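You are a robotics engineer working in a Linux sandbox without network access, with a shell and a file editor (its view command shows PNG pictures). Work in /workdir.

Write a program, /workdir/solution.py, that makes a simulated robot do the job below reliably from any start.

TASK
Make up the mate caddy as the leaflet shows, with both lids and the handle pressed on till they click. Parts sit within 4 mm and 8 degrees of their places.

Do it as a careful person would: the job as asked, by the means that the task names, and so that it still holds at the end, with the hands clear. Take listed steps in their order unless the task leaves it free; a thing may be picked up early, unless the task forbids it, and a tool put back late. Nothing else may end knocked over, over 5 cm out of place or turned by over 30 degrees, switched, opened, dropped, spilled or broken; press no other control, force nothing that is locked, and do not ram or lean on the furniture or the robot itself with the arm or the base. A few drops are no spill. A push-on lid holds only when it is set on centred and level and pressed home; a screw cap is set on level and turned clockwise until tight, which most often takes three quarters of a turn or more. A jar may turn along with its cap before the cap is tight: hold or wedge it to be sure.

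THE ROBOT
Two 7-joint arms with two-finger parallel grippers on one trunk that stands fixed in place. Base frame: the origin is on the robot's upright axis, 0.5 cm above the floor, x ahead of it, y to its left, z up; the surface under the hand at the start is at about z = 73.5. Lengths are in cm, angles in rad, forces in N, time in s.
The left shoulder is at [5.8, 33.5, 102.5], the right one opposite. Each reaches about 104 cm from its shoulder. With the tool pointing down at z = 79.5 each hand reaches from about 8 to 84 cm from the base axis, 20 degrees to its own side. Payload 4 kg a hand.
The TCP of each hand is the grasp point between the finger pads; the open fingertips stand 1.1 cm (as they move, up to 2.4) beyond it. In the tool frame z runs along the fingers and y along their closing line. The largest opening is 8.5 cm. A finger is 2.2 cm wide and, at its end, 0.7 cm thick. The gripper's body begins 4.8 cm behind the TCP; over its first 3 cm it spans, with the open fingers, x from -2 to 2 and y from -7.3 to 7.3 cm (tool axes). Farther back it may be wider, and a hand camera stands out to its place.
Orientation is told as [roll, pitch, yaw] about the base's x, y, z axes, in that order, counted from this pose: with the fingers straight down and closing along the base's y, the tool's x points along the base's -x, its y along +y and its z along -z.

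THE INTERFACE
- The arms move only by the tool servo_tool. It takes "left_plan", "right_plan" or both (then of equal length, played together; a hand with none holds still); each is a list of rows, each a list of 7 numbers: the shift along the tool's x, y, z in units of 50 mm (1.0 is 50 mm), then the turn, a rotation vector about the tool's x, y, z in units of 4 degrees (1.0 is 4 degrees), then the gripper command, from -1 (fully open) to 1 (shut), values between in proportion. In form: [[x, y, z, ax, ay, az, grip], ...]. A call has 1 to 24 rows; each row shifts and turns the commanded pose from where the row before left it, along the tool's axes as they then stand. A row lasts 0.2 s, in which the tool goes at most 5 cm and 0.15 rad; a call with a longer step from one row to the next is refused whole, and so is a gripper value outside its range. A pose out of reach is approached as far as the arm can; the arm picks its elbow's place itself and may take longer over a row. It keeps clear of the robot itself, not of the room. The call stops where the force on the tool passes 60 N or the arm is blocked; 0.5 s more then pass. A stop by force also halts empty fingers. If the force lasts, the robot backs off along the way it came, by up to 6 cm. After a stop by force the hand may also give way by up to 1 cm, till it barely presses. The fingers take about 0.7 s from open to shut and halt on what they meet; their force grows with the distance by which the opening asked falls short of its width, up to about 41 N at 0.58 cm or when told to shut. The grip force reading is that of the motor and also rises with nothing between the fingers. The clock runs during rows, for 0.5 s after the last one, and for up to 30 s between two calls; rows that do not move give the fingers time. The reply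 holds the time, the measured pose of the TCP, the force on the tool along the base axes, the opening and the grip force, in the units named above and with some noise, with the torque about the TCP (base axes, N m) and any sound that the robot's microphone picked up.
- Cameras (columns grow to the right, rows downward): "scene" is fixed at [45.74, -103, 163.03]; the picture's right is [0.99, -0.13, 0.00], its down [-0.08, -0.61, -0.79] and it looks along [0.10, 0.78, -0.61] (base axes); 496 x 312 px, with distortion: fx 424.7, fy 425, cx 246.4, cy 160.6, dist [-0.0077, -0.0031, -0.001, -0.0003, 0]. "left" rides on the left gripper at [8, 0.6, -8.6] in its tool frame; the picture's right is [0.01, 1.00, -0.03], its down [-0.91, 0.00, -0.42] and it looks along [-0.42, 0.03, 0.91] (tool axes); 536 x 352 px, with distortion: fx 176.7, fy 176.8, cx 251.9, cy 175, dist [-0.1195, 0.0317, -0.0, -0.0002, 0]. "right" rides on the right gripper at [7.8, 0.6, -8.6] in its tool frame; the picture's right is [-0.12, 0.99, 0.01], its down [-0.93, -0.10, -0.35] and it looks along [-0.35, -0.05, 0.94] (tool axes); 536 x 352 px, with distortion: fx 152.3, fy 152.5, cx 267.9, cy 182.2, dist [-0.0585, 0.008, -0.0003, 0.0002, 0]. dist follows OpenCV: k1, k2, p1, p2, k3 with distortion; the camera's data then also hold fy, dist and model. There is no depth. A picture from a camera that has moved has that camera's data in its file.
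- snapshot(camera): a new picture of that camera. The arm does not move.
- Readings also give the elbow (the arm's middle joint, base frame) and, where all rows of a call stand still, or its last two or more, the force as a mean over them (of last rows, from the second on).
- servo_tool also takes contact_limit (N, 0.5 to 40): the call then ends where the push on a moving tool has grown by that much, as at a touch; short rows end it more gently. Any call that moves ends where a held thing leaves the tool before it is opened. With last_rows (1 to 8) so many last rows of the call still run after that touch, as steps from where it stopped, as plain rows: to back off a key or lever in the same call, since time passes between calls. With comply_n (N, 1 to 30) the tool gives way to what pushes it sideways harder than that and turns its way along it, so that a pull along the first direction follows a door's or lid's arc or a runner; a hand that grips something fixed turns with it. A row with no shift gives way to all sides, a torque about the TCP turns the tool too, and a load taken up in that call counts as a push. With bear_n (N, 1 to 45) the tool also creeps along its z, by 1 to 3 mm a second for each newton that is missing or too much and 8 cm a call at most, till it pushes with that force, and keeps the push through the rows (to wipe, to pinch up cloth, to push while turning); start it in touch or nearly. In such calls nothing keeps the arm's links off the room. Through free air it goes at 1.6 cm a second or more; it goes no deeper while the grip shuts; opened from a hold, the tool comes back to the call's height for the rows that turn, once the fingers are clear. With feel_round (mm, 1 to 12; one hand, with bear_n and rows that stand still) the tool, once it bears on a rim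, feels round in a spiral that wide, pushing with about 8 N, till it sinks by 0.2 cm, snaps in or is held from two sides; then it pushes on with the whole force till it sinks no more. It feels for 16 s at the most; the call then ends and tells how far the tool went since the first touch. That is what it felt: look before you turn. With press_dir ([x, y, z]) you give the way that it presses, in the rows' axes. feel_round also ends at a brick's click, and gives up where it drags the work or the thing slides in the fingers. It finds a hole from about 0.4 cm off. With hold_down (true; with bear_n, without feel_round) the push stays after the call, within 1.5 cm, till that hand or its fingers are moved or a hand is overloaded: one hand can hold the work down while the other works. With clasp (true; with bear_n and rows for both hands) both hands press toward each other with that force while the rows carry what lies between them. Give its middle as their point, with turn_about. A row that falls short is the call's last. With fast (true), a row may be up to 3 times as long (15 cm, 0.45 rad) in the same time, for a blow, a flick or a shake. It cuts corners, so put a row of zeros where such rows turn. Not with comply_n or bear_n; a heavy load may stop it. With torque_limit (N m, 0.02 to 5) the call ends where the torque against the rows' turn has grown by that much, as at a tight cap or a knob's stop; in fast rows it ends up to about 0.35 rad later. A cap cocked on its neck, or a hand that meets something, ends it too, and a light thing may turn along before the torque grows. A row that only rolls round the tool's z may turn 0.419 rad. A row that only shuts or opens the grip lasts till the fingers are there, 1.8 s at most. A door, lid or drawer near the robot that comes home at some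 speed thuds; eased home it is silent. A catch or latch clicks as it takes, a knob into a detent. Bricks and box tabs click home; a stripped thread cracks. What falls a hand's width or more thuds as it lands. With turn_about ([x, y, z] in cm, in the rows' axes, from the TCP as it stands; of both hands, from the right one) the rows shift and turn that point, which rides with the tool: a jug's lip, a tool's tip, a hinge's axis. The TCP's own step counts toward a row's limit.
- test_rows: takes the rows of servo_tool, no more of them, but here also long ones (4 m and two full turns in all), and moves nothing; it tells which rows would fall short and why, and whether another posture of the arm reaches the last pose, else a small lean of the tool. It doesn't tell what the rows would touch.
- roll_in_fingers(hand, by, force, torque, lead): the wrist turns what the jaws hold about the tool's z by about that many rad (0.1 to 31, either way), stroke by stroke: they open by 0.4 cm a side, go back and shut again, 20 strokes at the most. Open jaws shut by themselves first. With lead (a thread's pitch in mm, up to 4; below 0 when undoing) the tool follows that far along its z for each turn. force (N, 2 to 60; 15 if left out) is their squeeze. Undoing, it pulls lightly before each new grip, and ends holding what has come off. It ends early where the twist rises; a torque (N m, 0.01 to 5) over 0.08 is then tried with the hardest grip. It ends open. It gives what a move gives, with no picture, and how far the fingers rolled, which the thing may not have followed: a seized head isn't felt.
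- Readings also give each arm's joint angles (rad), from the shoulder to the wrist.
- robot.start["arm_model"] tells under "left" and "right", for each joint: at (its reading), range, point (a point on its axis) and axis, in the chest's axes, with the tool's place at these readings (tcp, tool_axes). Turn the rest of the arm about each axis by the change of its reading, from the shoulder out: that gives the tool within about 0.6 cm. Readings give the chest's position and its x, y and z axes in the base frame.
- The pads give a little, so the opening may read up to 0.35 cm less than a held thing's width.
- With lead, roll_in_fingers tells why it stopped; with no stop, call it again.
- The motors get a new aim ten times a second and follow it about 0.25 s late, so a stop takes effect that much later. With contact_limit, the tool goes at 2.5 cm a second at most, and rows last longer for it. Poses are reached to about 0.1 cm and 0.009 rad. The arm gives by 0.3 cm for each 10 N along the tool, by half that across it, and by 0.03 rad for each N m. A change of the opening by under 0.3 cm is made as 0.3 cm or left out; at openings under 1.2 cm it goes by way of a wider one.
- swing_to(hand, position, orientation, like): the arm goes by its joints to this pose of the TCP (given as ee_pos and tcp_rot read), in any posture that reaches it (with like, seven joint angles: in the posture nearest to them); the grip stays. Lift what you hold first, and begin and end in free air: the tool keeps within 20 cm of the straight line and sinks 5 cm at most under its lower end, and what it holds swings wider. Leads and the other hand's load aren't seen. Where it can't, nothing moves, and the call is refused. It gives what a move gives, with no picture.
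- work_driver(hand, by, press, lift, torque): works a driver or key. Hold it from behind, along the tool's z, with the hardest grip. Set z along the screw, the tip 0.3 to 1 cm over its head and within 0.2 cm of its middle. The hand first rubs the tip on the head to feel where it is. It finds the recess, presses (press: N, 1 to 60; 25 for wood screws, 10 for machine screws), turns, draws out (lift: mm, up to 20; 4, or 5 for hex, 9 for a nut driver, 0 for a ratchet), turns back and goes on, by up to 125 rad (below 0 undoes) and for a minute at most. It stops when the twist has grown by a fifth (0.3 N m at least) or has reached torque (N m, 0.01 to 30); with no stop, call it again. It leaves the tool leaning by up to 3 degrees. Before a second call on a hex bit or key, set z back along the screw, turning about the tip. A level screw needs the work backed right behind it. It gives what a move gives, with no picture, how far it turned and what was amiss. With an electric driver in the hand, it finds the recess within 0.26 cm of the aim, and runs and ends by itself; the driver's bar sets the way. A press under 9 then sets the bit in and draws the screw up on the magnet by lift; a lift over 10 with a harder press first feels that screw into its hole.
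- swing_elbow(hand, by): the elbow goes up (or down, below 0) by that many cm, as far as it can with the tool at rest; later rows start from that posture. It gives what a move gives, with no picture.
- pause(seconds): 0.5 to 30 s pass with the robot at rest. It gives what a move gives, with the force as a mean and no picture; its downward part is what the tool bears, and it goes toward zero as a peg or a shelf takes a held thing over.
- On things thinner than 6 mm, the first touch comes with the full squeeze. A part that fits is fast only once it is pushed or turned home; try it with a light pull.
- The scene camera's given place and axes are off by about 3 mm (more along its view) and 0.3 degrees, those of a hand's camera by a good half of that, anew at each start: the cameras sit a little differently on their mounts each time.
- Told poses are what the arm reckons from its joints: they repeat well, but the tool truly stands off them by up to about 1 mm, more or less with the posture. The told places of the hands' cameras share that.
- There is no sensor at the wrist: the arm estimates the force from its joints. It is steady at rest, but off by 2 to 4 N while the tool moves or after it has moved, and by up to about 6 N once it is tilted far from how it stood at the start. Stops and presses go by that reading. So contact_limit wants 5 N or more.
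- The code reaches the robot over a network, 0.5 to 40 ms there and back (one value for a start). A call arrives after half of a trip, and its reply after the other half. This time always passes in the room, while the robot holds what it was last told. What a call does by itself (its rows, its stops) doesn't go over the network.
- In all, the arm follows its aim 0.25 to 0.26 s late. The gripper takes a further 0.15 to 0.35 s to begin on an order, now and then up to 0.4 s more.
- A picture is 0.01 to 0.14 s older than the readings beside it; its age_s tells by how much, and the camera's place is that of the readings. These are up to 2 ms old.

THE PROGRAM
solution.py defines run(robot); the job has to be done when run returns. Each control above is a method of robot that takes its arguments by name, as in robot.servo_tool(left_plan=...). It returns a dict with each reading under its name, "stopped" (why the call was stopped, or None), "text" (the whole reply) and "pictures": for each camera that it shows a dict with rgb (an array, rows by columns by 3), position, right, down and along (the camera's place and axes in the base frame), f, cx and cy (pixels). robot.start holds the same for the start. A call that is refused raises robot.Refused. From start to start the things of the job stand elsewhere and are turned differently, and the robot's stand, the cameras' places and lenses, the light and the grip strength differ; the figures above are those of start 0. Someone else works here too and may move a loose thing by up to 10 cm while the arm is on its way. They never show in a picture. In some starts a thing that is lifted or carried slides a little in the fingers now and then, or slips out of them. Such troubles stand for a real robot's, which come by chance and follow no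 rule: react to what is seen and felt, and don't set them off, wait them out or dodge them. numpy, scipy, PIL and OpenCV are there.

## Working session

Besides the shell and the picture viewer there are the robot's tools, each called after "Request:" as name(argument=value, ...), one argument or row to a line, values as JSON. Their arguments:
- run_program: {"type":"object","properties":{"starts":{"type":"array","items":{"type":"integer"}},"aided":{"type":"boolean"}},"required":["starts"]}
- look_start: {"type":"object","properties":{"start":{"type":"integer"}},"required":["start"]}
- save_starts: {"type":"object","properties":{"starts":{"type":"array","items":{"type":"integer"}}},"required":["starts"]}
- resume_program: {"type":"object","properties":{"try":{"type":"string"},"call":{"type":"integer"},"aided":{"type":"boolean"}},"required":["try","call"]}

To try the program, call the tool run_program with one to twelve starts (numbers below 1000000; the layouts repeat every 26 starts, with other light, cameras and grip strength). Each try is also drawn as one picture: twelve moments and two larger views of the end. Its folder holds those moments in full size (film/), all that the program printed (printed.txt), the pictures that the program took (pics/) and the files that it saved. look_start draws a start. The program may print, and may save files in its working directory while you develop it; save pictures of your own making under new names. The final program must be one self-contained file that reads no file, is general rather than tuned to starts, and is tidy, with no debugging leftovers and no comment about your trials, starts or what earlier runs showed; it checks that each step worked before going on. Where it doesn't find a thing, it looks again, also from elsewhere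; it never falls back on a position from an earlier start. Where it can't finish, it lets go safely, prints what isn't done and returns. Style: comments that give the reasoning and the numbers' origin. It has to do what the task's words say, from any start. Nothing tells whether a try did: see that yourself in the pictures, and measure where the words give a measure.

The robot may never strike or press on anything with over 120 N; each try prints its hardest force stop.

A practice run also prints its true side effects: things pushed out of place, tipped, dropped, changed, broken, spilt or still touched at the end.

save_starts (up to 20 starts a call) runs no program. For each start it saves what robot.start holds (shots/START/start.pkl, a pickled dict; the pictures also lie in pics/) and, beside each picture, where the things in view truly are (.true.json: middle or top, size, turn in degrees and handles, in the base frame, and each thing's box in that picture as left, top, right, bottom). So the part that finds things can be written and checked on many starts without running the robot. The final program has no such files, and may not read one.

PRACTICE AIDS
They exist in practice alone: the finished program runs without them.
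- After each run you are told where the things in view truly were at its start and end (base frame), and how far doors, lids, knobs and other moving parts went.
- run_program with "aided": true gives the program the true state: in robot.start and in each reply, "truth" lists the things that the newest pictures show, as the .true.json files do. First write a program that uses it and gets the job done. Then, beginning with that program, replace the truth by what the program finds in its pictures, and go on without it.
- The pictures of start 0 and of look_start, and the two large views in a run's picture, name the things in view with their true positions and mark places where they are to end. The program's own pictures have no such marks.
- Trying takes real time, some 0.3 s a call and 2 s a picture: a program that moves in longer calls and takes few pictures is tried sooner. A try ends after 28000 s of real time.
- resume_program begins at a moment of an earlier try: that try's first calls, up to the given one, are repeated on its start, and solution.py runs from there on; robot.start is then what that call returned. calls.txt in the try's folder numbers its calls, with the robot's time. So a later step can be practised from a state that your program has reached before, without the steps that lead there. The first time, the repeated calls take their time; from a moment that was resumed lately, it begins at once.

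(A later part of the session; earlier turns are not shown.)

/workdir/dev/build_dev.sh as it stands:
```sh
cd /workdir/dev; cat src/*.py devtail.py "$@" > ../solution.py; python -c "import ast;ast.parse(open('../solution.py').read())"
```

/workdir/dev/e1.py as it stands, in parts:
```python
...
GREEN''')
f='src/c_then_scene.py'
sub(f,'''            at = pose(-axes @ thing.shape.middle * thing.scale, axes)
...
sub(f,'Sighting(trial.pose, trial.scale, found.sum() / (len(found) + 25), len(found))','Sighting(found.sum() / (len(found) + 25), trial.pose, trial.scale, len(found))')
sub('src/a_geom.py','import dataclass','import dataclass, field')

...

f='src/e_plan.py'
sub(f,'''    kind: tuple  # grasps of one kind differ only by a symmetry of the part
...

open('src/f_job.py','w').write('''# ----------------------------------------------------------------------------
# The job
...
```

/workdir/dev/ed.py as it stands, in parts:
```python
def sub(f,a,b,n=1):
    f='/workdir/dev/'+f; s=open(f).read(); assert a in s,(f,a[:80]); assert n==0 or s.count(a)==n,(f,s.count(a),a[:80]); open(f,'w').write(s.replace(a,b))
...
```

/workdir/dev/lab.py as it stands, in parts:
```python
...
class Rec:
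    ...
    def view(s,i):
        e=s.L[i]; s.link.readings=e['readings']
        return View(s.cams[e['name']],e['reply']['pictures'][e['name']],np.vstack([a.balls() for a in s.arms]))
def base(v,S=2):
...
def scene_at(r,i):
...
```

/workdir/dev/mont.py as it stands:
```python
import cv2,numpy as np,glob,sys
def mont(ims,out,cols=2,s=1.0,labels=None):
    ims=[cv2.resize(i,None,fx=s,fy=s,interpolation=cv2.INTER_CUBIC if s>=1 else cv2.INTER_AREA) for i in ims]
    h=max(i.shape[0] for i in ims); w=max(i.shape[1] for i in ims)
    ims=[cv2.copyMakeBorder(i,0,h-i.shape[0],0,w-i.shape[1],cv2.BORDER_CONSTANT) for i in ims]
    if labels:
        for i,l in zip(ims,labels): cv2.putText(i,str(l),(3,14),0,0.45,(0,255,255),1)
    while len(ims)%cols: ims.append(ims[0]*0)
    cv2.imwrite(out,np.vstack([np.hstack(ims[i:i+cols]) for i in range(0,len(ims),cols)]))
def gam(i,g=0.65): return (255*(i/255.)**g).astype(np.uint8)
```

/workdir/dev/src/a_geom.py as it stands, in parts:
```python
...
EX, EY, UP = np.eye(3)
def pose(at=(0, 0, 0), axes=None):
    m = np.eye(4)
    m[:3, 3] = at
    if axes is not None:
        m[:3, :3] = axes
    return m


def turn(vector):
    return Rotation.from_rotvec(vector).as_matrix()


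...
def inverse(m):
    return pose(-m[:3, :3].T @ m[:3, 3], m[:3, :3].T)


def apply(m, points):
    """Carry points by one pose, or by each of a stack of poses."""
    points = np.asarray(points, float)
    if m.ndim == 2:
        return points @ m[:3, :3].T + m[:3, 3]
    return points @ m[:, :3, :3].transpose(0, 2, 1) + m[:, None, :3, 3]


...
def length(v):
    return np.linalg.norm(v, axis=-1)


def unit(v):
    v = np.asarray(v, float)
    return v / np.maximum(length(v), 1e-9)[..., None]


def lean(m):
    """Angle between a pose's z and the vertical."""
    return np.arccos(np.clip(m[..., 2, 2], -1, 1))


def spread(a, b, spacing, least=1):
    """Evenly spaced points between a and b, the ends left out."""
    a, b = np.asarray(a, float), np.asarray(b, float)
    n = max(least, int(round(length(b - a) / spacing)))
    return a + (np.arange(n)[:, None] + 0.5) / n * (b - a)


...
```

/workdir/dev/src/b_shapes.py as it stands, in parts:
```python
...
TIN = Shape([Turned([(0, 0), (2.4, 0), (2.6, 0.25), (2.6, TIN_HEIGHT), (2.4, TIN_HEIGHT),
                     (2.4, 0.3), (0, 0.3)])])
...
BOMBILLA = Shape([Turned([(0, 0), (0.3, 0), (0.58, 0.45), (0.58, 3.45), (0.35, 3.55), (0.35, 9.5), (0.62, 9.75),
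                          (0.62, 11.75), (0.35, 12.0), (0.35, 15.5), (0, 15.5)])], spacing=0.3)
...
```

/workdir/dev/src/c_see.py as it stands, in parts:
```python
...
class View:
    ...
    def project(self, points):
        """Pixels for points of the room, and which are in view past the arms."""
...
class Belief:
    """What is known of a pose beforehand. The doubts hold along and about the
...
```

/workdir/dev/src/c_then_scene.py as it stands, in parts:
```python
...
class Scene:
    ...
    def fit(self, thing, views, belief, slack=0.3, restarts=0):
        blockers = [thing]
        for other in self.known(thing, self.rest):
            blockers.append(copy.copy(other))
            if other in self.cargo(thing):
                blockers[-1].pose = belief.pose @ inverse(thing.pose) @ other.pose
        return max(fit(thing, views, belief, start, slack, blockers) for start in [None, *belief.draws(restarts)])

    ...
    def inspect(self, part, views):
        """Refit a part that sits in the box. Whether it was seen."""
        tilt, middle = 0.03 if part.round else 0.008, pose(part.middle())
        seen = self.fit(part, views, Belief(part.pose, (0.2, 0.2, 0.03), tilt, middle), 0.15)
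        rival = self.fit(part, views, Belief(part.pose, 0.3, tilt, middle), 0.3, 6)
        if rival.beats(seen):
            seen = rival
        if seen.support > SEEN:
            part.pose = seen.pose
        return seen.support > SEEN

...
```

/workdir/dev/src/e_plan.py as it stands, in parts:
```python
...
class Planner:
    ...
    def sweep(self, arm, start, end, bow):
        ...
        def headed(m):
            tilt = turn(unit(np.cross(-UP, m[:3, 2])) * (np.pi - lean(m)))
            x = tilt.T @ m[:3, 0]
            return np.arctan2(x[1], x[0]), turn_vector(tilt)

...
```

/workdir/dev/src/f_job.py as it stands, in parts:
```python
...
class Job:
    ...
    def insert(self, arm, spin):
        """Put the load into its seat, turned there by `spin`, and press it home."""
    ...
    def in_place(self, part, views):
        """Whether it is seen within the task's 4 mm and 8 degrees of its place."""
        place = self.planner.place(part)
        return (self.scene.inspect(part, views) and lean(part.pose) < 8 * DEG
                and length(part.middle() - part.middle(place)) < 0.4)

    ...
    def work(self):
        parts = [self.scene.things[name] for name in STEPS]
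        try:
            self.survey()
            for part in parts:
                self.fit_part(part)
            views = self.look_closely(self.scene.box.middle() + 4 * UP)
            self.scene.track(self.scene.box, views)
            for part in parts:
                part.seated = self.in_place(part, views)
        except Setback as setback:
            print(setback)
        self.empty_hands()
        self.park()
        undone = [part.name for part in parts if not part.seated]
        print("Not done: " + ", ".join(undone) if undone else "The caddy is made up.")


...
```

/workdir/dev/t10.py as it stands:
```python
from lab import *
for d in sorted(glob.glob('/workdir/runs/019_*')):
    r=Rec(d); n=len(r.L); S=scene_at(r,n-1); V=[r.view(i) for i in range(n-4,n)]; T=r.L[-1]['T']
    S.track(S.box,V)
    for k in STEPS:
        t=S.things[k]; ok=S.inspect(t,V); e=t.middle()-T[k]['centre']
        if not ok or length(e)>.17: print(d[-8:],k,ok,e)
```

View /tmp/a.png

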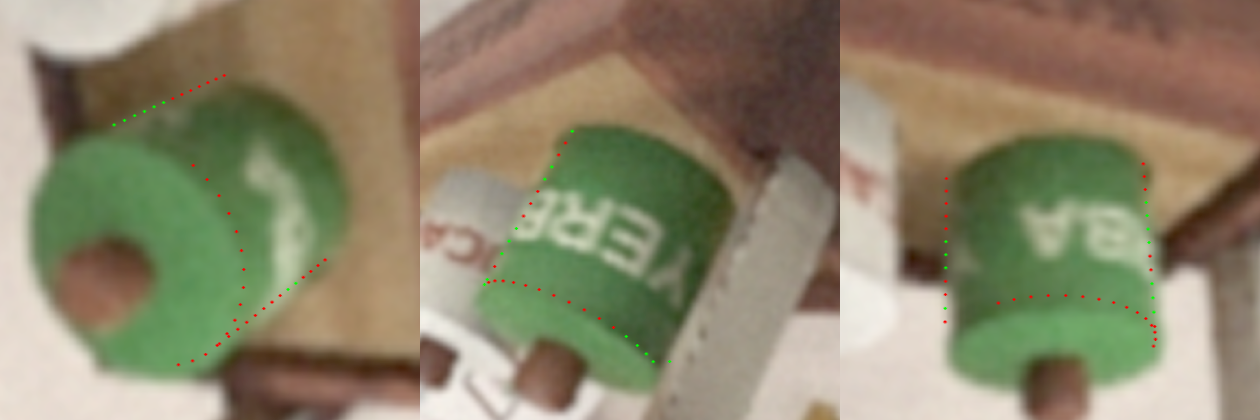

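```bash
cd /workdir/dev; cat > /tmp/e.py <<'E'
import sys; sys.path.insert(0,'/workdir/dev')
from ed import *
f='src/c_then_scene.py'
sub(f,'''        """Refit a part that sits in the box. Whether it was seen."""
        tilt, middle = 0.03 if part.round else 0.008, pose(part.middle())
        seen = self.fit(part, views, Belief(part.pose, (0.2, 0.2, 0.03), tilt, middle), 0.15)
        rival = self.fit(part, views, Belief(part.pose, 0.3, tilt, middle), 0.3, 6)
''','''        """Refit a part that sits in the box; only the bombilla is free to lean
        there. Whether it was seen."""
        middle, tilt = pose(part.middle()), 0.03 if part.shape is BOMBILLA else 0.002
        upright = middle @ pose(axes=tilting(part.pose[:3, 2], UP)) @ inverse(middle) @ part.pose
        seen = self.fit(part, views, Belief(upright, (0.2, 0.2, 0.05), (tilt, tilt, 0.01), middle), 0.15)
        rival = self.fit(part, views, Belief(part.pose, 0.3, 0.03, middle), 0.3, 6)
''')
sub('src/a_geom.py','''def spread(''','''def tilting(a, b):
    """The least turn that takes direction a to direction b."""
    return turn(unit(np.cross(a, b)) * np.arccos(np.clip(a @ b, -1, 1)))


def spread(''')
sub('src/e_plan.py','tilt = turn(unit(np.cross(-UP, m[:3, 2])) * (np.pi - lean(m)))','tilt = tilting(-UP, m[:3, 2])')
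sub('src/f_job.py','''            for part in parts:
                part.seated = self.in_place(part, views)
''','''            for part in parts:
                if part.shape is not TIN:  # a closed tin is where its lid is
                    part.seated = self.in_place(part, views)
''')
E
python /tmp/e.py; export OMP_NUM_THREADS=1 OPENBLAS_NUM_THREADS=1; python t10.py; sh build_dev.sh
```

```text
_start16 well plate True [0.06 0.07 0.15]
_start16 sugar tin True [0.15 0.05 0.09]
_start17 yerba tin True [-0.05 -0.06  0.31]
_start17 bombilla True [ 0.06 -0.16 -0.11]
_start28 yerba tin True [-0.19  0.31  0.31]
_start28 mate gourd True [ 0.03  0.13 -0.15]
9_start8 sugar tin True [ 0.01 -0.02  0.39]
```

Request:
run_program(
  starts=[0,1,2,3,4,5,6,7,9,10,11,12],
  aided=true,
)

```text
start 0: the program ran to its end; ended at 767 s after 521 calls; force stops 0; side effects: none; picture: runs/020_start0/film.png
truly, at the start (base frame, cm): mate caddy box middle [68.5, 4.9, 76.3], turned -104.0 degrees; well plate middle [67.2, 41.0, 75.5], turned 87.0 degrees; yerba tin middle [50.9, 10.3, 77.2], turned -117.0 degrees; sugar tin middle [77.9, 0.7, 77.2], turned -41.0 degrees; mate gourd middle [47.7, 17.1, 77.2], turned -82.0 degrees; bombilla middle [73.2, -24.1, 82.0], turned -45.0 degrees; yerba tin lid middle [54.5, -12.3, 74.8], turned -41.0 degrees; sugar tin lid middle [52.5, -26.6, 74.8], turned -113.0 degrees; caddy handle middle [76.3, -25.3, 82.7], turned 56.0 degrees
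truly, at the end (base frame, cm): mate caddy box middle [68.4, 4.9, 76.3], turned -104.0 degrees; well plate middle [69.4, 4.6, 77.2], turned -104.0 degrees; yerba tin middle [71.1, 11.5, 77.9], turned -106.0 degrees; sugar tin middle [69.5, 5.0, 77.9], turned -33.0 degrees; mate gourd middle [67.7, -1.8, 77.9], turned -109.0 degrees; bombilla middle [61.6, -1.8, 81.6], turned -29.0 degrees; yerba tin lid middle [71.1, 11.5, 82.4], turned -11.0 degrees; sugar tin lid middle [69.5, 5.0, 82.4], turned -83.0 degrees; caddy handle middle [69.3, 4.7, 82.9], turned 76.0 degrees

start 1: the program ran to its end; ended at 534 s after 389 calls; force stops 0; side effects: none; picture: runs/020_start1/film.png
truly, at the start (base frame, cm): mate caddy box middle [65.6, -0.5, 77.5], turned -126.0 degrees; well plate middle [76.1, 32.2, 76.4], turned -107.0 degrees; yerba tin middle [42.1, 5.1, 78.5], turned 29.0 degrees; sugar tin middle [56.0, 20.2, 78.5], turned -33.0 degrees; mate gourd middle [45.6, 22.1, 78.5], turned 103.0 degrees; bombilla middle [63.1, -36.3, 83.7], turned -144.0 degrees; yerba tin lid middle [39.8, -12.8, 75.8], turned -8.0 degrees; sugar tin lid middle [49.1, -39.1, 75.8], turned 135.0 degrees; caddy handle middle [71.1, -39.2, 84.5], turned 90.0 degrees
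truly, at the end (base frame, cm): mate caddy box middle [65.6, -0.5, 77.5], turned -126.0 degrees; well plate middle [66.6, -1.1, 78.5], turned -126.0 degrees; yerba tin middle [71.3, 5.1, 79.3], turned 23.0 degrees; sugar tin middle [66.8, -0.8, 79.3], turned -54.0 degrees; mate gourd middle [62.3, -7.0, 79.3], turned 79.0 degrees; bombilla middle [56.0, -4.4, 83.3], turned -109.0 degrees; yerba tin lid middle [71.3, 5.1, 84.1], turned 30.0 degrees; sugar tin lid middle [66.8, -0.8, 84.1], turned 157.0 degrees; caddy handle middle [66.5, -1.2, 84.7], turned 53.0 degrees

start 2: the program ran to its end; ended at 569 s after 410 calls; force stops 0; side effects: none; picture: runs/020_start2/film.png
truly, at the start (base frame, cm): mate caddy box middle [65.7, -6.4, 76.6], turned -17.0 degrees; well plate middle [73.2, 23.0, 75.0], turned -52.0 degrees; yerba tin middle [41.7, 29.8, 77.5], turned 72.0 degrees; sugar tin middle [67.7, 4.3, 77.5], turned -156.0 degrees; mate gourd middle [38.8, 12.5, 77.5], turned -110.0 degrees; bombilla middle [72.6, -38.1, 82.7], turned 78.0 degrees; yerba tin lid middle [52.7, -33.3, 75.0], turned -78.0 degrees; sugar tin lid middle [63.5, -43.1, 75.0], turned 171.0 degrees; caddy handle middle [78.4, -35.8, 83.5], turned 121.0 degrees
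truly, at the end (base frame, cm): mate caddy box middle [65.9, -6.4, 76.6], turned -17.0 degrees; well plate middle [66.2, -5.4, 77.5], turned -17.0 degrees; yerba tin middle [58.9, -3.1, 78.4], turned 38.0 degrees; sugar tin middle [65.8, -5.3, 78.4], turned -160.0 degrees; mate gourd middle [73.2, -7.4, 78.4], turned -145.0 degrees; bombilla middle [72.6, -14.0, 82.3], turned 105.0 degrees; yerba tin lid middle [58.9, -3.1, 83.1], turned -49.0 degrees; sugar tin lid middle [65.8, -5.3, 83.1], turned -161.0 degrees; caddy handle middle [66.2, -5.4, 83.7], turned 163.0 degrees

start 3: the program ran to its end; ended at 587 s after 400 calls; force stops 0; side effects: none; picture: runs/020_start3/film.png
truly, at the start (base frame, cm): mate caddy box middle [47.0, -27.2, 76.4], turned 40.0 degrees; well plate middle [66.1, -2.2, 75.6], turned -135.0 degrees; yerba tin middle [76.9, 11.6, 77.3], turned 130.0 degrees; sugar tin middle [45.6, 2.4, 77.3], turned -120.0 degrees; mate gourd middle [42.7, 11.7, 77.3], turned -69.0 degrees; bombilla middle [49.7, -57.1, 82.1], turned -66.0 degrees; yerba tin lid middle [70.8, -58.3, 74.9], turned -93.0 degrees; sugar tin lid middle [39.3, -45.7, 74.9], turned -1.0 degrees; caddy handle middle [56.0, -56.7, 82.8], turned 53.0 degrees; parts board middle [55.2, -55.9, 76.1], turned -108.0 degrees; ribbed rest middle [65.6, -2.4, 74.4], turned -136.0 degrees
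truly, at the end (base frame, cm): mate caddy box middle [47.1, -27.2, 76.4], turned 40.0 degrees; well plate middle [46.5, -26.4, 77.3], turned 40.0 degrees; yerba tin middle [41.1, -31.0, 78.1], turned 79.0 degrees; sugar tin middle [46.3, -26.7, 78.1], turned -160.0 degrees; mate gourd middle [51.6, -22.0, 78.1], turned -105.0 degrees; bombilla middle [56.4, -25.8, 81.7], turned -24.0 degrees; yerba tin lid middle [41.1, -31.0, 82.4], turned -68.0 degrees; sugar tin lid middle [46.3, -26.7, 82.4], turned 26.0 degrees; caddy handle middle [46.5, -26.4, 83.0], turned 40.0 degrees; parts board middle [55.2, -55.9, 76.1], turned -108.0 degrees

start 4: the program ran to its end; ended at 588 s after 412 calls; force stops 0; side effects: none; picture: runs/020_start4/film.png
truly, at the start (base frame, cm): mate caddy box middle [61.8, 8.5, 77.3], turned -82.0 degrees; well plate middle [75.9, 30.0, 75.9], turned -87.0 degrees; yerba tin middle [39.6, 34.5, 78.2], turned 119.0 degrees; sugar tin middle [61.6, 31.6, 78.2], turned 93.0 degrees; mate gourd middle [48.0, 24.4, 78.2], turned -137.0 degrees; bombilla middle [80.1, -21.5, 83.1], turned -68.0 degrees; yerba tin lid middle [49.7, -13.7, 75.7], turned 41.0 degrees; sugar tin lid middle [50.0, -3.5, 75.7], turned -142.0 degrees; caddy handle middle [87.1, -21.7, 83.8], turned 94.0 degrees
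truly, at the end (base frame, cm): mate caddy box middle [61.2, 8.5, 77.3], turned -83.0 degrees; well plate middle [62.3, 8.6, 78.2], turned -83.0 degrees; yerba tin middle [61.3, 16.0, 78.9], turned 110.0 degrees; sugar tin middle [62.1, 9.1, 78.9], turned 69.0 degrees; mate gourd middle [63.1, 2.0, 78.9], turned -159.0 degrees; bombilla middle [57.2, -0.4, 82.7], turned -33.0 degrees; yerba tin lid middle [61.3, 16.0, 83.4], turned 62.0 degrees; sugar tin lid middle [62.1, 9.1, 83.4], turned -120.0 degrees; caddy handle middle [62.2, 8.6, 84.0], turned 97.0 degrees

start 5: the program ran to its end; ended at 576 s after 420 calls; force stops 0; side effects: none; picture: runs/020_start5/film.png
truly, at the start (base frame, cm): mate caddy box middle [63.2, -17.0, 75.8], turned -103.0 degrees; well plate middle [81.3, 16.9, 75.1], turned -104.0 degrees; yerba tin middle [62.0, 15.4, 76.7], turned 140.0 degrees; sugar tin middle [44.9, -0.8, 76.7], turned -119.0 degrees; mate gourd middle [51.7, 24.2, 76.7], turned 106.0 degrees; bombilla middle [65.1, -49.5, 81.4], turned 74.0 degrees; yerba tin lid middle [52.2, -41.8, 74.4], turned 57.0 degrees; sugar tin lid middle [78.7, -12.2, 74.4], turned -83.0 degrees; caddy handle middle [72.4, -48.7, 82.1], turned 82.0 degrees; parts board middle [70.1, -48.4, 75.5], turned -98.0 degrees
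truly, at the end (base frame, cm): mate caddy box middle [63.3, -16.9, 75.8], turned -104.0 degrees; well plate middle [64.4, -17.0, 76.7], turned -104.0 degrees; yerba tin middle [66.1, -10.3, 77.4], turned 113.0 degrees; sugar tin middle [64.5, -16.6, 77.4], turned -135.0 degrees; mate gourd middle [62.9, -23.3, 77.4], turned 66.0 degrees; bombilla middle [56.8, -23.3, 81.0], turned 110.0 degrees; yerba tin lid middle [66.1, -10.3, 81.7], turned 88.0 degrees; sugar tin lid middle [64.5, -16.6, 81.7], turned -84.0 degrees; caddy handle middle [64.3, -17.1, 82.3], turned 76.0 degrees

start 6: the program ran to its end; ended at 620 s after 431 calls; force stops 0; side effects: none; picture: runs/020_start6/film.png
truly, at the start (base frame, cm): mate caddy box middle [74.1, -21.9, 77.2], turned 4.0 degrees; well plate middle [75.0, 8.5, 76.5], turned -84.0 degrees; yerba tin middle [56.0, -5.4, 78.1], turned 3.0 degrees; sugar tin middle [72.5, 30.3, 78.1], turned -6.0 degrees; mate gourd middle [61.8, 21.7, 78.1], turned 100.0 degrees; bombilla middle [57.7, -53.2, 82.8], turned -81.0 degrees; yerba tin lid middle [55.5, -31.4, 75.7], turned -24.0 degrees; sugar tin lid middle [56.2, -22.8, 75.7], turned -72.0 degrees; caddy handle middle [64.2, -52.2, 83.5], turned 99.0 degrees; parts board middle [61.9, -52.6, 76.8], turned -81.0 degrees; ribbed rest middle [74.9, 8.0, 75.3], turned -99.0 degrees
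truly, at the end (base frame, cm): mate caddy box middle [74.2, -22.2, 77.2], turned 4.0 degrees; well plate middle [74.2, -21.2, 78.1], turned 4.0 degrees; yerba tin middle [67.1, -21.7, 78.8], turned -15.0 degrees; sugar tin middle [73.9, -21.3, 78.8], turned -75.0 degrees; mate gourd middle [80.8, -20.7, 78.8], turned 70.0 degrees; bombilla middle [82.3, -26.4, 82.4], turned -45.0 degrees; yerba tin lid middle [67.1, -21.7, 83.2], turned -21.0 degrees; sugar tin lid middle [73.9, -21.2, 83.2], turned -83.0 degrees; caddy handle middle [74.2, -21.3, 83.7], turned -176.0 degrees

start 7: the program ran to its end; ended at 540 s after 391 calls; force stops 0; side effects: none; picture: runs/020_start7/film.png
truly, at the start (base frame, cm): mate caddy box middle [48.2, -23.5, 77.6], turned 155.0 degrees; well plate middle [79.0, 0.7, 76.0], turned -115.0 degrees; yerba tin middle [87.2, -6.1, 78.5], turned -126.0 degrees; sugar tin middle [57.7, -5.3, 78.5], turned -96.0 degrees; mate gourd middle [61.3, 4.2, 78.5], turned 72.0 degrees; bombilla middle [55.5, -62.9, 83.9], turned 179.0 degrees; yerba tin lid middle [43.2, -39.3, 75.9], turned -135.0 degrees; sugar tin lid middle [70.7, -41.2, 75.9], turned -160.0 degrees; caddy handle middle [62.9, -64.2, 84.7], turned 102.0 degrees; parts board middle [60.3, -62.6, 77.2], turned -86.0 degrees; ribbed rest middle [78.0, 0.8, 75.3], turned -106.0 degrees
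truly, at the end (base frame, cm): mate caddy box middle [48.3, -23.5, 77.6], turned 156.0 degrees; well plate middle [47.9, -24.6, 78.5], turned 156.0 degrees; yerba tin middle [55.3, -27.9, 79.4], turned 152.0 degrees; sugar tin middle [48.4, -24.8, 79.4], turned -107.0 degrees; mate gourd middle [41.1, -21.5, 79.4], turned 52.0 degrees; bombilla middle [42.2, -14.8, 83.5], turned -120.0 degrees; yerba tin lid middle [55.3, -27.9, 84.3], turned -114.0 degrees; sugar tin lid middle [48.4, -24.8, 84.3], turned -140.0 degrees; caddy handle middle [47.8, -24.5, 85.0], turned 156.0 degrees

start 9: the program ran to its end; ended at 682 s after 477 calls; force stops 0; side effects: none; picture: runs/020_start9/film.png
truly, at the start (base frame, cm): mate caddy box middle [56.8, 1.6, 77.6], turned 165.0 degrees; well plate middle [89.2, 26.7, 76.5], turned -112.0 degrees; yerba tin middle [56.4, 20.5, 78.5], turned -55.0 degrees; sugar tin middle [61.6, 43.7, 78.5], turned 140.0 degrees; mate gourd middle [71.1, 19.7, 78.5], turned 40.0 degrees; bombilla middle [70.0, -29.5, 83.6], turned -92.0 degrees; yerba tin lid middle [46.6, -23.8, 75.9], turned 23.0 degrees; sugar tin lid middle [81.2, -5.9, 75.9], turned 46.0 degrees; caddy handle middle [74.2, -32.6, 84.4], turned 79.0 degrees
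truly, at the end (base frame, cm): mate caddy box middle [56.8, 1.7, 77.6], turned 166.0 degrees; well plate middle [56.5, 0.7, 78.5], turned 166.0 degrees; yerba tin middle [64.0, -1.1, 79.3], turned -68.0 degrees; sugar tin middle [56.9, 0.7, 79.3], turned 94.0 degrees; mate gourd middle [49.5, 2.5, 79.3], turned 16.0 degrees; bombilla middle [49.7, 8.9, 83.2], turned -60.0 degrees; yerba tin lid middle [64.0, -1.1, 84.0], turned 38.0 degrees; sugar tin lid middle [56.9, 0.7, 84.0], turned 61.0 degrees; caddy handle middle [56.6, 0.6, 84.6], turned 166.0 degrees

start 10: the program ran to its end; ended at 529 s after 393 calls; force stops 0; side effects: none; picture: runs/020_start10/film.png
truly, at the start (base frame, cm): mate caddy box middle [56.9, -1.0, 76.7], turned 177.0 degrees; well plate middle [75.0, 29.1, 75.9], turned 111.0 degrees; yerba tin middle [57.4, 18.3, 77.6], turned 77.0 degrees; sugar tin middle [49.5, 43.7, 77.6], turned -36.0 degrees; mate gourd middle [41.5, 17.4, 77.6], turned 60.0 degrees; bombilla middle [63.1, -41.8, 82.6], turned -89.0 degrees; yerba tin lid middle [41.9, -36.7, 75.1], turned 24.0 degrees; sugar tin lid middle [61.5, -14.6, 75.1], turned -54.0 degrees; caddy handle middle [69.4, -39.4, 83.3], turned 126.0 degrees; parts board middle [68.2, -37.8, 76.3], turned -71.0 degrees
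truly, at the end (base frame, cm): mate caddy box middle [56.9, -1.0, 76.7], turned 177.0 degrees; well plate middle [56.9, -2.0, 77.6], turned 177.0 degrees; yerba tin middle [64.3, -2.3, 78.3], turned 66.0 degrees; sugar tin middle [57.3, -2.0, 78.3], turned -84.0 degrees; mate gourd middle [50.0, -1.6, 78.3], turned 37.0 degrees; bombilla middle [48.7, 4.6, 82.2], turned -32.0 degrees; yerba tin lid middle [64.3, -2.3, 82.9], turned 69.0 degrees; sugar tin lid middle [57.3, -2.0, 82.9], turned -44.0 degrees; caddy handle middle [56.9, -2.0, 83.5], turned 177.0 degrees

start 11: the program ran to its end; ended at 588 s after 415 calls; force stops 0; side effects: none; picture: runs/020_start11/film.png
truly, at the start (base frame, cm): mate caddy box middle [68.1, -4.5, 76.9], turned -161.0 degrees; well plate middle [71.4, 34.0, 75.9], turned 105.0 degrees; yerba tin middle [41.4, 18.6, 77.8], turned -177.0 degrees; sugar tin middle [41.3, 29.5, 77.8], turned -135.0 degrees; mate gourd middle [72.9, 15.0, 77.8], turned 12.0 degrees; bombilla middle [62.9, -27.7, 82.8], turned -171.0 degrees; yerba tin lid middle [44.0, 9.0, 75.3], turned -139.0 degrees; sugar tin lid middle [52.0, -27.0, 75.3], turned 146.0 degrees; caddy handle middle [69.4, -29.8, 83.6], turned 105.0 degrees; ribbed rest middle [70.9, 34.2, 74.7], turned -93.0 degrees
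truly, at the end (base frame, cm): mate caddy box middle [68.2, -4.5, 76.9], turned -161.0 degrees; well plate middle [68.7, -5.5, 77.8], turned -161.0 degrees; yerba tin middle [75.8, -3.1, 78.6], turned 170.0 degrees; sugar tin middle [69.1, -5.4, 78.6], turned -176.0 degrees; mate gourd middle [62.1, -7.7, 78.6], turned -13.0 degrees; bombilla middle [58.2, -2.4, 82.4], turned -152.0 degrees; yerba tin lid middle [75.8, -3.1, 83.2], turned -166.0 degrees; sugar tin lid middle [69.1, -5.4, 83.2], turned 165.0 degrees; caddy handle middle [68.6, -5.5, 83.8], turned -161.0 degrees

start 12: the program ran to its end; ended at 2257 s after 1450 calls; force stops 0; side effects: none; picture: runs/020_start12/film.png
truly, at the start (base frame, cm): mate caddy box middle [57.4, 3.3, 76.1], turned 10.0 degrees; well plate middle [86.8, 20.7, 75.1], turned -107.0 degrees; yerba tin middle [65.4, 20.0, 76.9], turned -16.0 degrees; sugar tin middle [77.2, 31.9, 76.9], turned -68.0 degrees; mate gourd middle [54.7, 26.3, 76.9], turned 5.0 degrees; bombilla middle [71.9, -33.5, 81.9], turned -120.0 degrees; yerba tin lid middle [54.0, -19.6, 74.5], turned -17.0 degrees; sugar tin lid middle [62.3, -25.6, 74.5], turned 70.0 degrees; caddy handle middle [78.3, -35.5, 82.7], turned 72.0 degrees
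truly, at the end (base frame, cm): mate caddy box middle [57.4, 3.4, 76.1], turned 10.0 degrees; well plate middle [57.3, 4.4, 76.9], turned 10.0 degrees; yerba tin middle [50.0, 3.1, 77.7], turned 127.0 degrees; sugar tin middle [57.0, 4.4, 77.7], turned -90.0 degrees; mate gourd middle [54.7, 26.3, 76.9], turned 5.0 degrees; bombilla middle [71.9, -33.5, 81.9], turned -120.0 degrees; yerba tin lid middle [48.1, -17.9, 74.5], turned 177.0 degrees; sugar tin lid middle [62.3, -25.6, 74.5], turned 70.0 degrees; caddy handle middle [78.3, -35.5, 82.7], turned 72.0 degrees
```

```bash
cd /workdir/dev; python sum.py 020
```

```text
### 020_start0 ['The caddy is made up.', 'END real 964 cpu 125'] {} {}
    track [103] bombilla: 0.22(137)/0.32 d 11.94 err [ -3.22 -11.35 -1.13] lean 0.2/0 BIGERR cpu 0.2
    track [105] bombilla: 0.23(92)/0.19 d 0.44 err [ -3.48 -11.7 -1.17] lean 0.2/0 BIGERR cpu 0.3
   bombilla: it has been moved
    track [107] bombilla: -0.06(115)/0.24 d 13.53 err [ 0.7 1.17 -1.16] lean 0.2/0 BIGERR cpu 0.3
    track [109] bombilla: 0.25(102)/0.25 d 0.02 err [ 0.68 1.17 -1.17] lean 0.2/0 BIGERR cpu 0.2
   bombilla: it has been moved
    track [111] bombilla: 0.19(135)/0.19 d 0.23 err [ 0.47 1.26 -1.16] lean 0.2/0 BIGERR cpu 0.2
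    track [113] bombilla: 0.09(156)/0.29 d 10.81 err [-2.65 -9.09 -1.16] lean 0.2/0 BIGERR cpu 0.3
    track [115] bombilla: 0.00(0)/0.27 d 0.15 err [-2.7 -9.23 -1.16] lean 0.2/0 BIGERR cpu 0.3
   bombilla: it has been moved
    track [117] bombilla: 0.00(0)/0.29 d 1.89 err [ -3.17 -11.06 -1.16] lean 0.2/0 BIGERR cpu 0.3
    track [119] bombilla: 0.13(7)/0.29 d 0.69 err [ -3.41 -11.7 -1.17] lean 0.2/0 BIGERR cpu 0.3
   ... 21
### 020_start1 ['The caddy is made up.', 'END real 777 cpu 106'] {} {}
### 020_start10 ['The caddy is made up.', 'END real 780 cpu 95'] {} {}
    insp [85] sugar tin: UNSEEN 0.13(72)/0.14 d 0.00 err [-0.04 0.01 0.04] lean 0.0/0 cpu 0.1
### 020_start11 ['END real 803 cpu 101'] {} {}
    stock sugar tin err [ 0.12 0.23 -0.27] lean 0.0/0 BIGERR
    MOVED yerba tin [41.4, 18.6, 77.8] -177.0 0 -> [46.5, 15.6, 77.8] -175.0 0
    MOVED yerba tin [46.5, 15.6, 77.8] -175.0 0 -> [49.1, 14.1, 77.8] -174.0 0
   yerba tin: it has been moved
   RESULT bombilla False seen [ 0.44 -0.12 0.08] 1.5 true [ 0.25 -0.03 -0.07] 3
   Not done: bombilla
### 020_start12 ['END real 2639 cpu 239'] {'yerba tin lid': 64} {}
    stock bombilla err [ 0.3 -0.19 0.07] lean 4.3/0 BIGERR
    #127 224.0 servo_t l n=10 … stopped in row 6 (left hand): the held thing left the tool; the commanded pose is now the measured one
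   yerba tin: it slipped out of the fingers
    RECOVER [43] yerba tin: 0.05(493)/0.47 d 25.82 err [ 0.26 -0.04 -0.09] lean 93.1/90 cpu 1.0
    RECOVER [47] yerba tin: 0.41(444)/0.41 d 0.24 err [ 0.15 -0.1 -0.03] lean 90.9/90 cpu 0.6
   == set_down yerba tin
    side [61] bombilla: 0.11(124)/0.32 d 2.05 err [ 0.04 -1.85 -0.91] lean 0.8/0 BIGERR cpu 0.2
    side [69] bombilla: 0.07(158)/0.26 d 0.89 err [ 0.41 -1.09 -0.85] lean 0.4/0 BIGERR cpu 0.2
    MOVED yerba tin lid [54.0, -19.6, 74.5] -17.0 0 -> [49.6, -20.7, 74.5] -18.0 0
    MOVED yerba tin lid [49.6, -20.7, 74.5] -18.0 0 -> [47.0, -21.3, 74.5] -17.0 0
   yerba tin lid: it has been moved
   yerba tin lid: it won't go in
   ... 40
### 020_start2 ['The caddy is made up.', 'END real 815 cpu 108'] {} {}
    MOVED yerba tin [41.7, 29.8, 77.5] 72.0 0 -> [35.1, 30.3, 77.5] 71.0 0
    MOVED yerba tin [35.1, 30.3, 77.5] 71.0 0 -> [33.7, 30.5, 77.5] 71.0 0
   yerba tin: it has been moved
### 020_start3 ['The caddy is made up.', 'END real 807 cpu 100'] {} {}
### 020_start4 ['The caddy is made up.', 'END real 829 cpu 105'] {} {}
    track [103] bombilla: UNSEEN 0.11(43)/0.14 d 0.00 err [ 0.02 -0.04 -0.06] lean 0.4/0 cpu 0.1
   bombilla: it isn't where it was
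    RECOVER [107] bombilla: 0.19(411)/0.20 d 0.19 err [ 0.08 0.02 -0.04] lean 1.2/0 cpu 1.0
### 020_start5 ['The caddy is made up.', 'END real 840 cpu 113'] {} {'mate gourd': 0.27}
    MOVED sugar tin [44.9, -0.8, 76.7] -119.0 0 -> [53.1, 1.4, 76.7] -113.0 0
   sugar tin: it has been moved
    track [109] bombilla: 0.17(288)/0.34 d 0.51 err [ 0.21 0.46 -0.13] lean 1.4/0 BIGERR cpu 0.3
    track [111] bombilla: 0.17(286)/0.19 d 0.32 err [ 0.37 0.71 -0.15] lean 1.7/0 BIGERR cpu 0.2
    track [113] bombilla: 0.17(292)/0.26 d 0.26 err [ 0.28 0.52 -0.17] lean 2.0/0 BIGERR cpu 0.2
    track [115] bombilla: 0.24(252)/0.26 d 0.18 err [ 0.2 0.37 -0.13] lean 1.9/0 BIGERR cpu 0.2
    insp [123] bombilla: UNSEEN 0.10(225)/0.11 d 0.00 err [ 0.03 0.08 -0.05] lean 0.2/0 cpu 0.1
   RESULT bombilla False seen [-0.07 -0.03 0.02] 0.2 true [-0.09 -0.04 0.05] 0
### 020_start6 ['The caddy is made up.', 'END real 843 cpu 112'] {} {}
    MOVED yerba tin lid [55.5, -31.4, 75.7] -24.0 0 -> [50.9, -31.6, 75.7] -25.0 0
    MOVED yerba tin lid [50.9, -31.6, 75.7] -25.0 0 -> [47.6, -31.8, 75.7] -26.0 0
   yerba tin lid: it has been moved
    track [109] bombilla: 0.14(151)/0.22 d 0.14 err [0.14 0.27 0.18] lean 6.0/0 BIGERR cpu 0.2
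    track [111] bombilla: UNSEEN 0.12(158)/0.24 d 0.00 err [0.14 0.27 0.18] lean 6.0/0 BIGERR cpu 0.2
   bombilla: it isn't where it was
    RECOVER [115] bombilla: 0.23(485)/0.22 d 0.86 err [0.15 0.04 0.13] lean 1.3/0 cpu 1.2
    insp [129] bombilla: 0.20(197)/0.23 d 0.30 err [ 0.34 -0.05 0.2 ] lean 1.4/3 BIGERR cpu 0.1
### 020_start7 ['The caddy is made up.', 'END real 761 cpu 98'] {} {}
### 020_start9 ['The caddy is made up.', 'END real 917 cpu 121'] {'bombilla': 2} {}
    side [27] bombilla: 0.06(133)/0.18 d 1.91 err [-1.21 0.76 0.04] lean 1.4/0 BIGERR cpu 0.2
    side [41] bombilla: UNSEEN 0.08(281)/0.13 d 0.00 err [-1.21 0.76 0.04] lean 1.4/0 BIGERR cpu 0.2
    side [43] bombilla: UNSEEN 0.11(251)/0.12 d 0.00 err [-1.21 0.76 0.04] lean 1.4/0 BIGERR cpu 0.3
    side [75] bombilla: 0.05(234)/0.18 d 7.75 err [-3.87 -6.34 -1.19] lean 0.8/0 BIGERR cpu 0.3
    track [103] bombilla: 0.14(218)/0.21 d 0.19 err [-3.88 -6.17 -1.18] lean 1.2/0 BIGERR cpu 0.2
    track [105] bombilla: 0.10(204)/0.31 d 7.57 err [-0.26 0.48 -1. ] lean 0.2/0 BIGERR cpu 0.2
    track [107] bombilla: 0.28(115)/0.37 d 0.36 err [-0.22 0.38 -0.74] lean 1.0/0 BIGERR cpu 0.2
   bombilla: it has been moved
    track [109] bombilla: 0.19(198)/0.19 d 0.49 err [-0.29 0.02 -0.74] lean 0.5/0 BIGERR cpu 0.3
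    track [111] bombilla: 0.20(197)/0.22 d 0.11 err [-0.29 -0.01 -0.69] lean 1.0/0 BIGERR cpu 0.3
    track [113] bombilla: UNSEEN 0.12(45)/0.15 d 0.00 err [-0.29 -0.01 -0.69] lean 1.0/0 BIGERR cpu 0.2
    load [115] bombilla: 0.23(169)/0.30 d 0.19 err [-0.43 0.05 -0.69] lean 1.1/0 BIGERR cpu 0.2
   ... 19
```

```bash
cd /workdir; grep -vE "^   #" runs/020_start12/printed.txt | awk '/PLAN yerba tin /,/won.t go/' | cut -c1-150 | grep -v "caddy box" | head -70; grep -E "cont=8|bear" runs/020_start12/printed.txt | sed -n 4,10p | cut -c1-170
```

```text
PLAN yerba tin left [0.0, -0.17] lean 10 10 cost 0.36 final True  cpu 0.2
== take yerba tin
      track [33] yerba tin: 0.45(294)/0.45 d 0.06 err [ 0.   -0.04  0.01] lean 0.0/0 cpu 0.3
      track [35] yerba tin: 0.44(259)/0.45 d 0.03 err [-0.01 -0.06  0.03] lean 0.0/0 cpu 0.3
      track [37] yerba tin: 0.42(199)/0.43 d 0.06 err [-0.03 -0.1   0.07] lean 0.0/0 cpu 0.2
      load [39] yerba tin: 0.47(179)/0.48 d 0.05 err [ 0.06 -0.01  0.05] lean 0.1/0 cpu 0.2
== insert yerba tin
yerba tin: it slipped out of the fingers
== find yerba tin
      RECOVER [43] yerba tin: 0.05(493)/0.47 d 25.82 err [ 0.26 -0.04 -0.09] lean 93.1/90 cpu 1.0
      RECOVER [47] yerba tin: 0.41(444)/0.41 d 0.24 err [ 0.15 -0.1  -0.03] lean 90.9/90 cpu 0.6
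PLAN yerba tin right [5.7, 0.87, 3.14] lean 57 40 cost 6.71 final False to [ 63.   -12.    73.08] 0 cpu 1.7
== take yerba tin
      track [49] yerba tin: 0.34(254)/0.35 d 0.29 err [0.24 0.06 0.15] lean 90.5/90 cpu 0.2
      track [51] yerba tin: 0.32(256)/0.33 d 0.09 err [0.19 0.08 0.2 ] lean 90.5/90 cpu 0.3
      track [53] yerba tin: 0.29(224)/0.28 d 0.07 err [0.14 0.08 0.18] lean 90.8/90 cpu 0.3
      load [55] yerba tin: 0.31(189)/0.33 d 0.10 err [0.06 0.06 0.25] lean 91.7/90 cpu 0.2
== set_down yerba tin
      load [57] yerba tin: 0.41(216)/0.44 d 0.18 err [ 0.04 -0.18  0.01] lean 0.4/176 cpu 0.2
      MOVED yerba tin [63.0, -11.8, 77.1] 103.0 176 -> [63.0, -11.5, 76.9] 102.0 180
      free 0.50/0.10
PLAN yerba tin right [0.0, -0.17] lean 10 10 cost 0.36 final True  cpu 0.2
== take yerba tin
      side [61] bombilla: 0.11(124)/0.32 d 2.05 err [ 0.04 -1.85 -0.91] lean 0.8/0 BIGERR cpu 0.2
      track [61] yerba tin: 0.53(284)/0.53 d 0.40 err [ 0.01 -0.08  0.07] lean 0.2/180 cpu 0.3
      track [63] yerba tin: 0.51(204)/0.51 d 0.07 err [ 0.03 -0.11  0.01] lean 0.2/180 cpu 0.3
      track [65] yerba tin: 0.44(175)/0.44 d 0.07 err [-0.01 -0.11  0.07] lean 0.2/180 cpu 0.3
      load [67] yerba tin: 0.48(164)/0.49 d 0.12 err [ 0.09 -0.02  0.05] lean 1.0/180 cpu 0.2
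== insert yerba tin
      load [69] yerba tin: 0.38(145)/0.39 d 0.02 err [ 0.07 -0.02  0.1 ] lean 0.5/179 cpu 0.2
      side [69] bombilla: 0.07(158)/0.26 d 0.89 err [ 0.41 -1.09 -0.85] lean 0.4/0 BIGERR cpu 0.2
      insp [69] well plate: 0.60(385)/0.60 d 0.05 err [ 0.04 -0.09  0.09] lean 0.0/0 dyaw -0.4 cpu 0.2
      load [71] yerba tin: 0.39(134)/0.41 d 0.03 err [ 0.03 -0.06  0.08] lean 0.6/179 cpu 0.2
      insp [71] well plate: 0.59(346)/0.60 d 0.03 err [ 0.06 -0.07  0.14] lean 0.0/0 dyaw -0.3 cpu 0.2
      free 0.38/0.10
      insp [73] yerba tin: 0.37(144)/0.38 d 0.07 err [0.02 0.04 0.11] lean 0.0/180 cpu 0.1
RESULT yerba tin True seen [-0.05  0.04 -0.05] 0.0 true [-0.05 -0.03 -0.08] 180
PLAN sugar tin left [0.0, 0.17] lean 10 10 cost 0.37 final True  cpu 0.1
== take sugar tin
      track [75] sugar tin: 0.29(216)/0.29 d 0.19 err [ 0.07 -0.04  0.  ] lean 0.0/0 cpu 0.2
      track [77] sugar tin: 0.22(162)/0.23 d 0.17 err [-0.1  -0.05  0.02] lean 0.0/0 cpu 0.2
      track [79] sugar tin: 0.32(155)/0.33 d 0.01 err [-0.09 -0.05  0.02] lean 0.0/0 cpu 0.2
      load [81] sugar tin: 0.28(140)/0.28 d 0.10 err [-0.04 -0.06 -0.05] lean 0.2/0 cpu 0.2
== insert sugar tin
      load [83] sugar tin: 0.39(155)/0.41 d 0.11 err [-0.1  -0.07  0.02] lean 0.6/0 cpu 0.2
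      insp [83] well plate: 0.59(397)/0.60 d 0.14 err [ 0.05 -0.02  0.03] lean 0.0/0 dyaw -0.3 cpu 0.3
      load [85] sugar tin: 0.39(155)/0.39 d 0.05 err [-0.05 -0.09  0.04] lean 0.2/0 cpu 0.2
      insp [85] well plate: 0.53(364)/0.55 d 0.03 err [ 0.03 -0.01  0.06] lean 0.0/0 dyaw -0.3 cpu 0.2
      free 0.32/0.16
      insp [87] sugar tin: 0.29(154)/0.31 d 0.04 err [-0.1  -0.12  0.07] lean 0.0/0 cpu 0.1
RESULT sugar tin True seen [ 0.09  0.01 -0.02] 0.0 true [ 0.16  0.02 -0.08] 0
PLAN yerba tin lid right [0.0, 0.0] lean 0 0 cost 0.17 final True  cpu 0.1
== take yerba tin lid
      track [89] yerba tin lid: 0.49(155)/0.49 d 0.11 err [ 0.02 -0.15 -0.02] lean 0.0/0 cpu 0.1
      MOVED yerba tin lid [54.0, -19.6, 74.5] -17.0 0 -> [49.6, -20.7, 74.5] -18.0 0
      MOVED yerba tin lid [49.6, -20.7, 74.5] -18.0 0 -> [47.0, -21.3, 74.5] -17.0 0
      track [91] yerba tin lid: 0.00(155)/0.49 d 7.19 err [ 0.02 -0.1  -0.03] lean 0.0/0 cpu 0.1
      track [93] yerba tin lid: 0.49(156)/0.50 d 0.00 err [ 0.02 -0.1  -0.02] lean 0.0/0 cpu 0.1
yerba tin lid: it has been moved
PLAN yerba tin lid left [0.0, 0.0] lean 0 0 cost 0.17 final True  cpu 0.1
== take yerba tin lid
      track [95] yerba tin lid: 0.46(327)/0.46 d 0.09 err [-0.02 -0.08 -0.1 ] lean 0.0/0 cpu 0.2
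      track [97] yerba tin lid: 0.43(306)/0.43 d 0.06 err [-0.02 -0.03 -0.08] lean 0.0/0 cpu 0.2
      track [99] yerba tin lid: 0.35(219)/0.35 d 0.10 err [-0.12 -0.01 -0.08] lean 0.0/0 cpu 0.2
      load [101] yerba tin lid: 0.46(188)/0.47 d 0.09 err [-0.07  0.01 -0.02] lean 0.6/0 cpu 0.2
== insert yerba tin lid
      load [103] yerba tin lid: 0.34(178)/0.35 d 0.03 err [-0.08 -0.02 -0.07] lean 0.3/1 cpu 0.2
      insp [103] yerba tin: 0.34(182)/0.36 d 0.06 err [-0.08 -0.01 -0.  ] lean 0.0/180 cpu 0.1
      load [105] yerba tin lid: 0.42(180)/0.42 d 0.07 err [-0.11  0.   -0.03] lean 0.3/1 cpu 0.2
      insp [105] yerba tin: 0.27(155)/0.27 d 0.02 err [-0.06  0.01  0.02] lean 0.0/180 cpu 0.2
   #312 457.0 servo_t l n=6 cont=8 [49.88, 3.06, 85.36] F [-2.2, 1.2, 2.3] w 1.71 q [0.4, 0.7, -0.3, 1.5, 0.2, 1.0, 0.1] stopped in row 6 (left hand): TOUCH
   #324 478.5 servo_t l n=6 cont=8 [49.89, 3.16, 85.34] F [-1.4, -0.2, 1.5] w 1.71 q [0.4, 0.7, -0.3, 1.5, 0.2, 1.0, 0.1] stopped in row 6 (left hand): TOUCH
   #331 485.3 servo_t l n=6 cont=8 [49.8, 3.34, 85.32] F [-0.6, 0.5, 2.3] w 1.71 q [0.5, 0.7, -0.3, 1.5, 0.2, 1.0, 0.1] stopped in row 5 (left hand): TOUCH
   #338 492.0 servo_t l n=6 cont=8 [49.89, 2.98, 85.32] F [-1.5, 0.5, 2.8] w 1.71 q [0.5, 0.7, -0.3, 1.5, 0.2, 1.0, 0.1] stopped in row 6 (left hand): TOUCH
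   #350 513.5 servo_t l n=6 cont=8 [49.98, 3.47, 85.35] F [-0.3, 1.2, 1.7] w 1.71 q [0.5, 0.7, -0.3, 1.5, 0.3, 0.9, 0.1] stopped in row 6 (left hand): TOUCH
   #357 520.4 servo_t l n=6 cont=8 [49.73, 2.75, 85.35] F [-1.0, 1.6, 2.3] w 1.71 q [0.5, 0.7, -0.3, 1.5, 0.3, 0.9, 0.0] stopped in row 6 (left hand): TOUCH
   #364 527.1 servo_t l n=6 cont=8 [49.68, 3.27, 85.33] F [-0.8, 1.0, 4.3] w 1.71 q [0.5, 0.7, -0.3, 1.5, 0.3, 0.9, 0.1] stopped in row 5 (left hand): TOUCH
```

```bash
cd /workdir/dev; cat > v4.py <<'E'
from lab import *
# usage: size (run:name:idx,idx..)...   plain crops
ims=[]; sz=int(sys.argv[1]); cols=1280//sz
for a in sys.argv[2:]:
  d,n,I=a.split(':'); r=Rec(d)
  for i in map(int,I.split(',')):
    S=scene_at(r,i); v=r.view(i); c=np.array(r.L[i]['T'][n]['centre']); t=S.things[n]
    p=v.project(c[None])[0][0]; k=sz/(1.2*length(t.shape.high-t.shape.low)*v.focal[0]/apply(v.back,c)[2])
    M=np.array([[k,0,sz/2-k*p[0]],[0,k,sz/2-k*p[1]]]); im=cv2.warpAffine(np.asarray(r.L[i]['reply']['pictures'][r.L[i]['name']]['rgb'],np.uint8)[:,:,::-1].copy(),M,(sz,sz),flags=cv2.INTER_CUBIC)
    cv2.putText(im,f'{d[9:]}:{i}',(3,12),0,.4,(255,255,0)); ims.append(im)
while len(ims)%cols: ims.append(ims[0]*0)
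cv2.imwrite('/tmp/a.png',np.vstack([np.hstack(ims[k:k+cols]) for k in range(0,len(ims),cols)]))
E
export OMP_NUM_THREADS=1 OPENBLAS_NUM_THREADS=1; python v4.py 210 "020_start12:yerba tin:32,40,41,42,43,44,45,46,48,50,52,56,60,61,62" "020_start12:sugar tin:74,75,76"; grep -n "#12[5-9] \|MOVED yerba tin " ../runs/020_start12/printed.txt | head -8 | cut -c1-150
```

```text
122:   #127 224.0 servo_t l n=10 [56.94, 10.62, 88.51] F [-0.2, 0.5, 1.2] w 2.31 q [0.4, 0.9, -0.1, 1.1, 0.0, 1.4, -0.0] stopped in row 6 (left hand):
123:   #128 225.6 servo_t l n=5 [49.99, 3.01, 88.47] F [-0.7, 3.0, 0.5] w 0.0 q [0.5, 0.8, -0.1, 1.2, 0.1, 1.3, -0.0] 
126:   #129 228.7 servo_t l n=13 [43.99, -2.85, 96.19] F [-0.2, 0.3, 1.7] w 8.52 q [0.9, 0.7, -0.2, 1.2, 0.6, 1.5, 0.4] 
173:      MOVED yerba tin [63.0, -11.8, 77.1] 103.0 176 -> [63.0, -11.5, 76.9] 102.0 180
272:      MOVED yerba tin lid [54.0, -19.6, 74.5] -17.0 0 -> [49.6, -20.7, 74.5] -18.0 0
274:      MOVED yerba tin lid [49.6, -20.7, 74.5] -18.0 0 -> [47.0, -21.3, 74.5] -17.0 0
805:      MOVED yerba tin lid [48.0, -18.0, 74.8] -52.0 9 -> [48.0, -18.0, 74.5] -55.0 0
```

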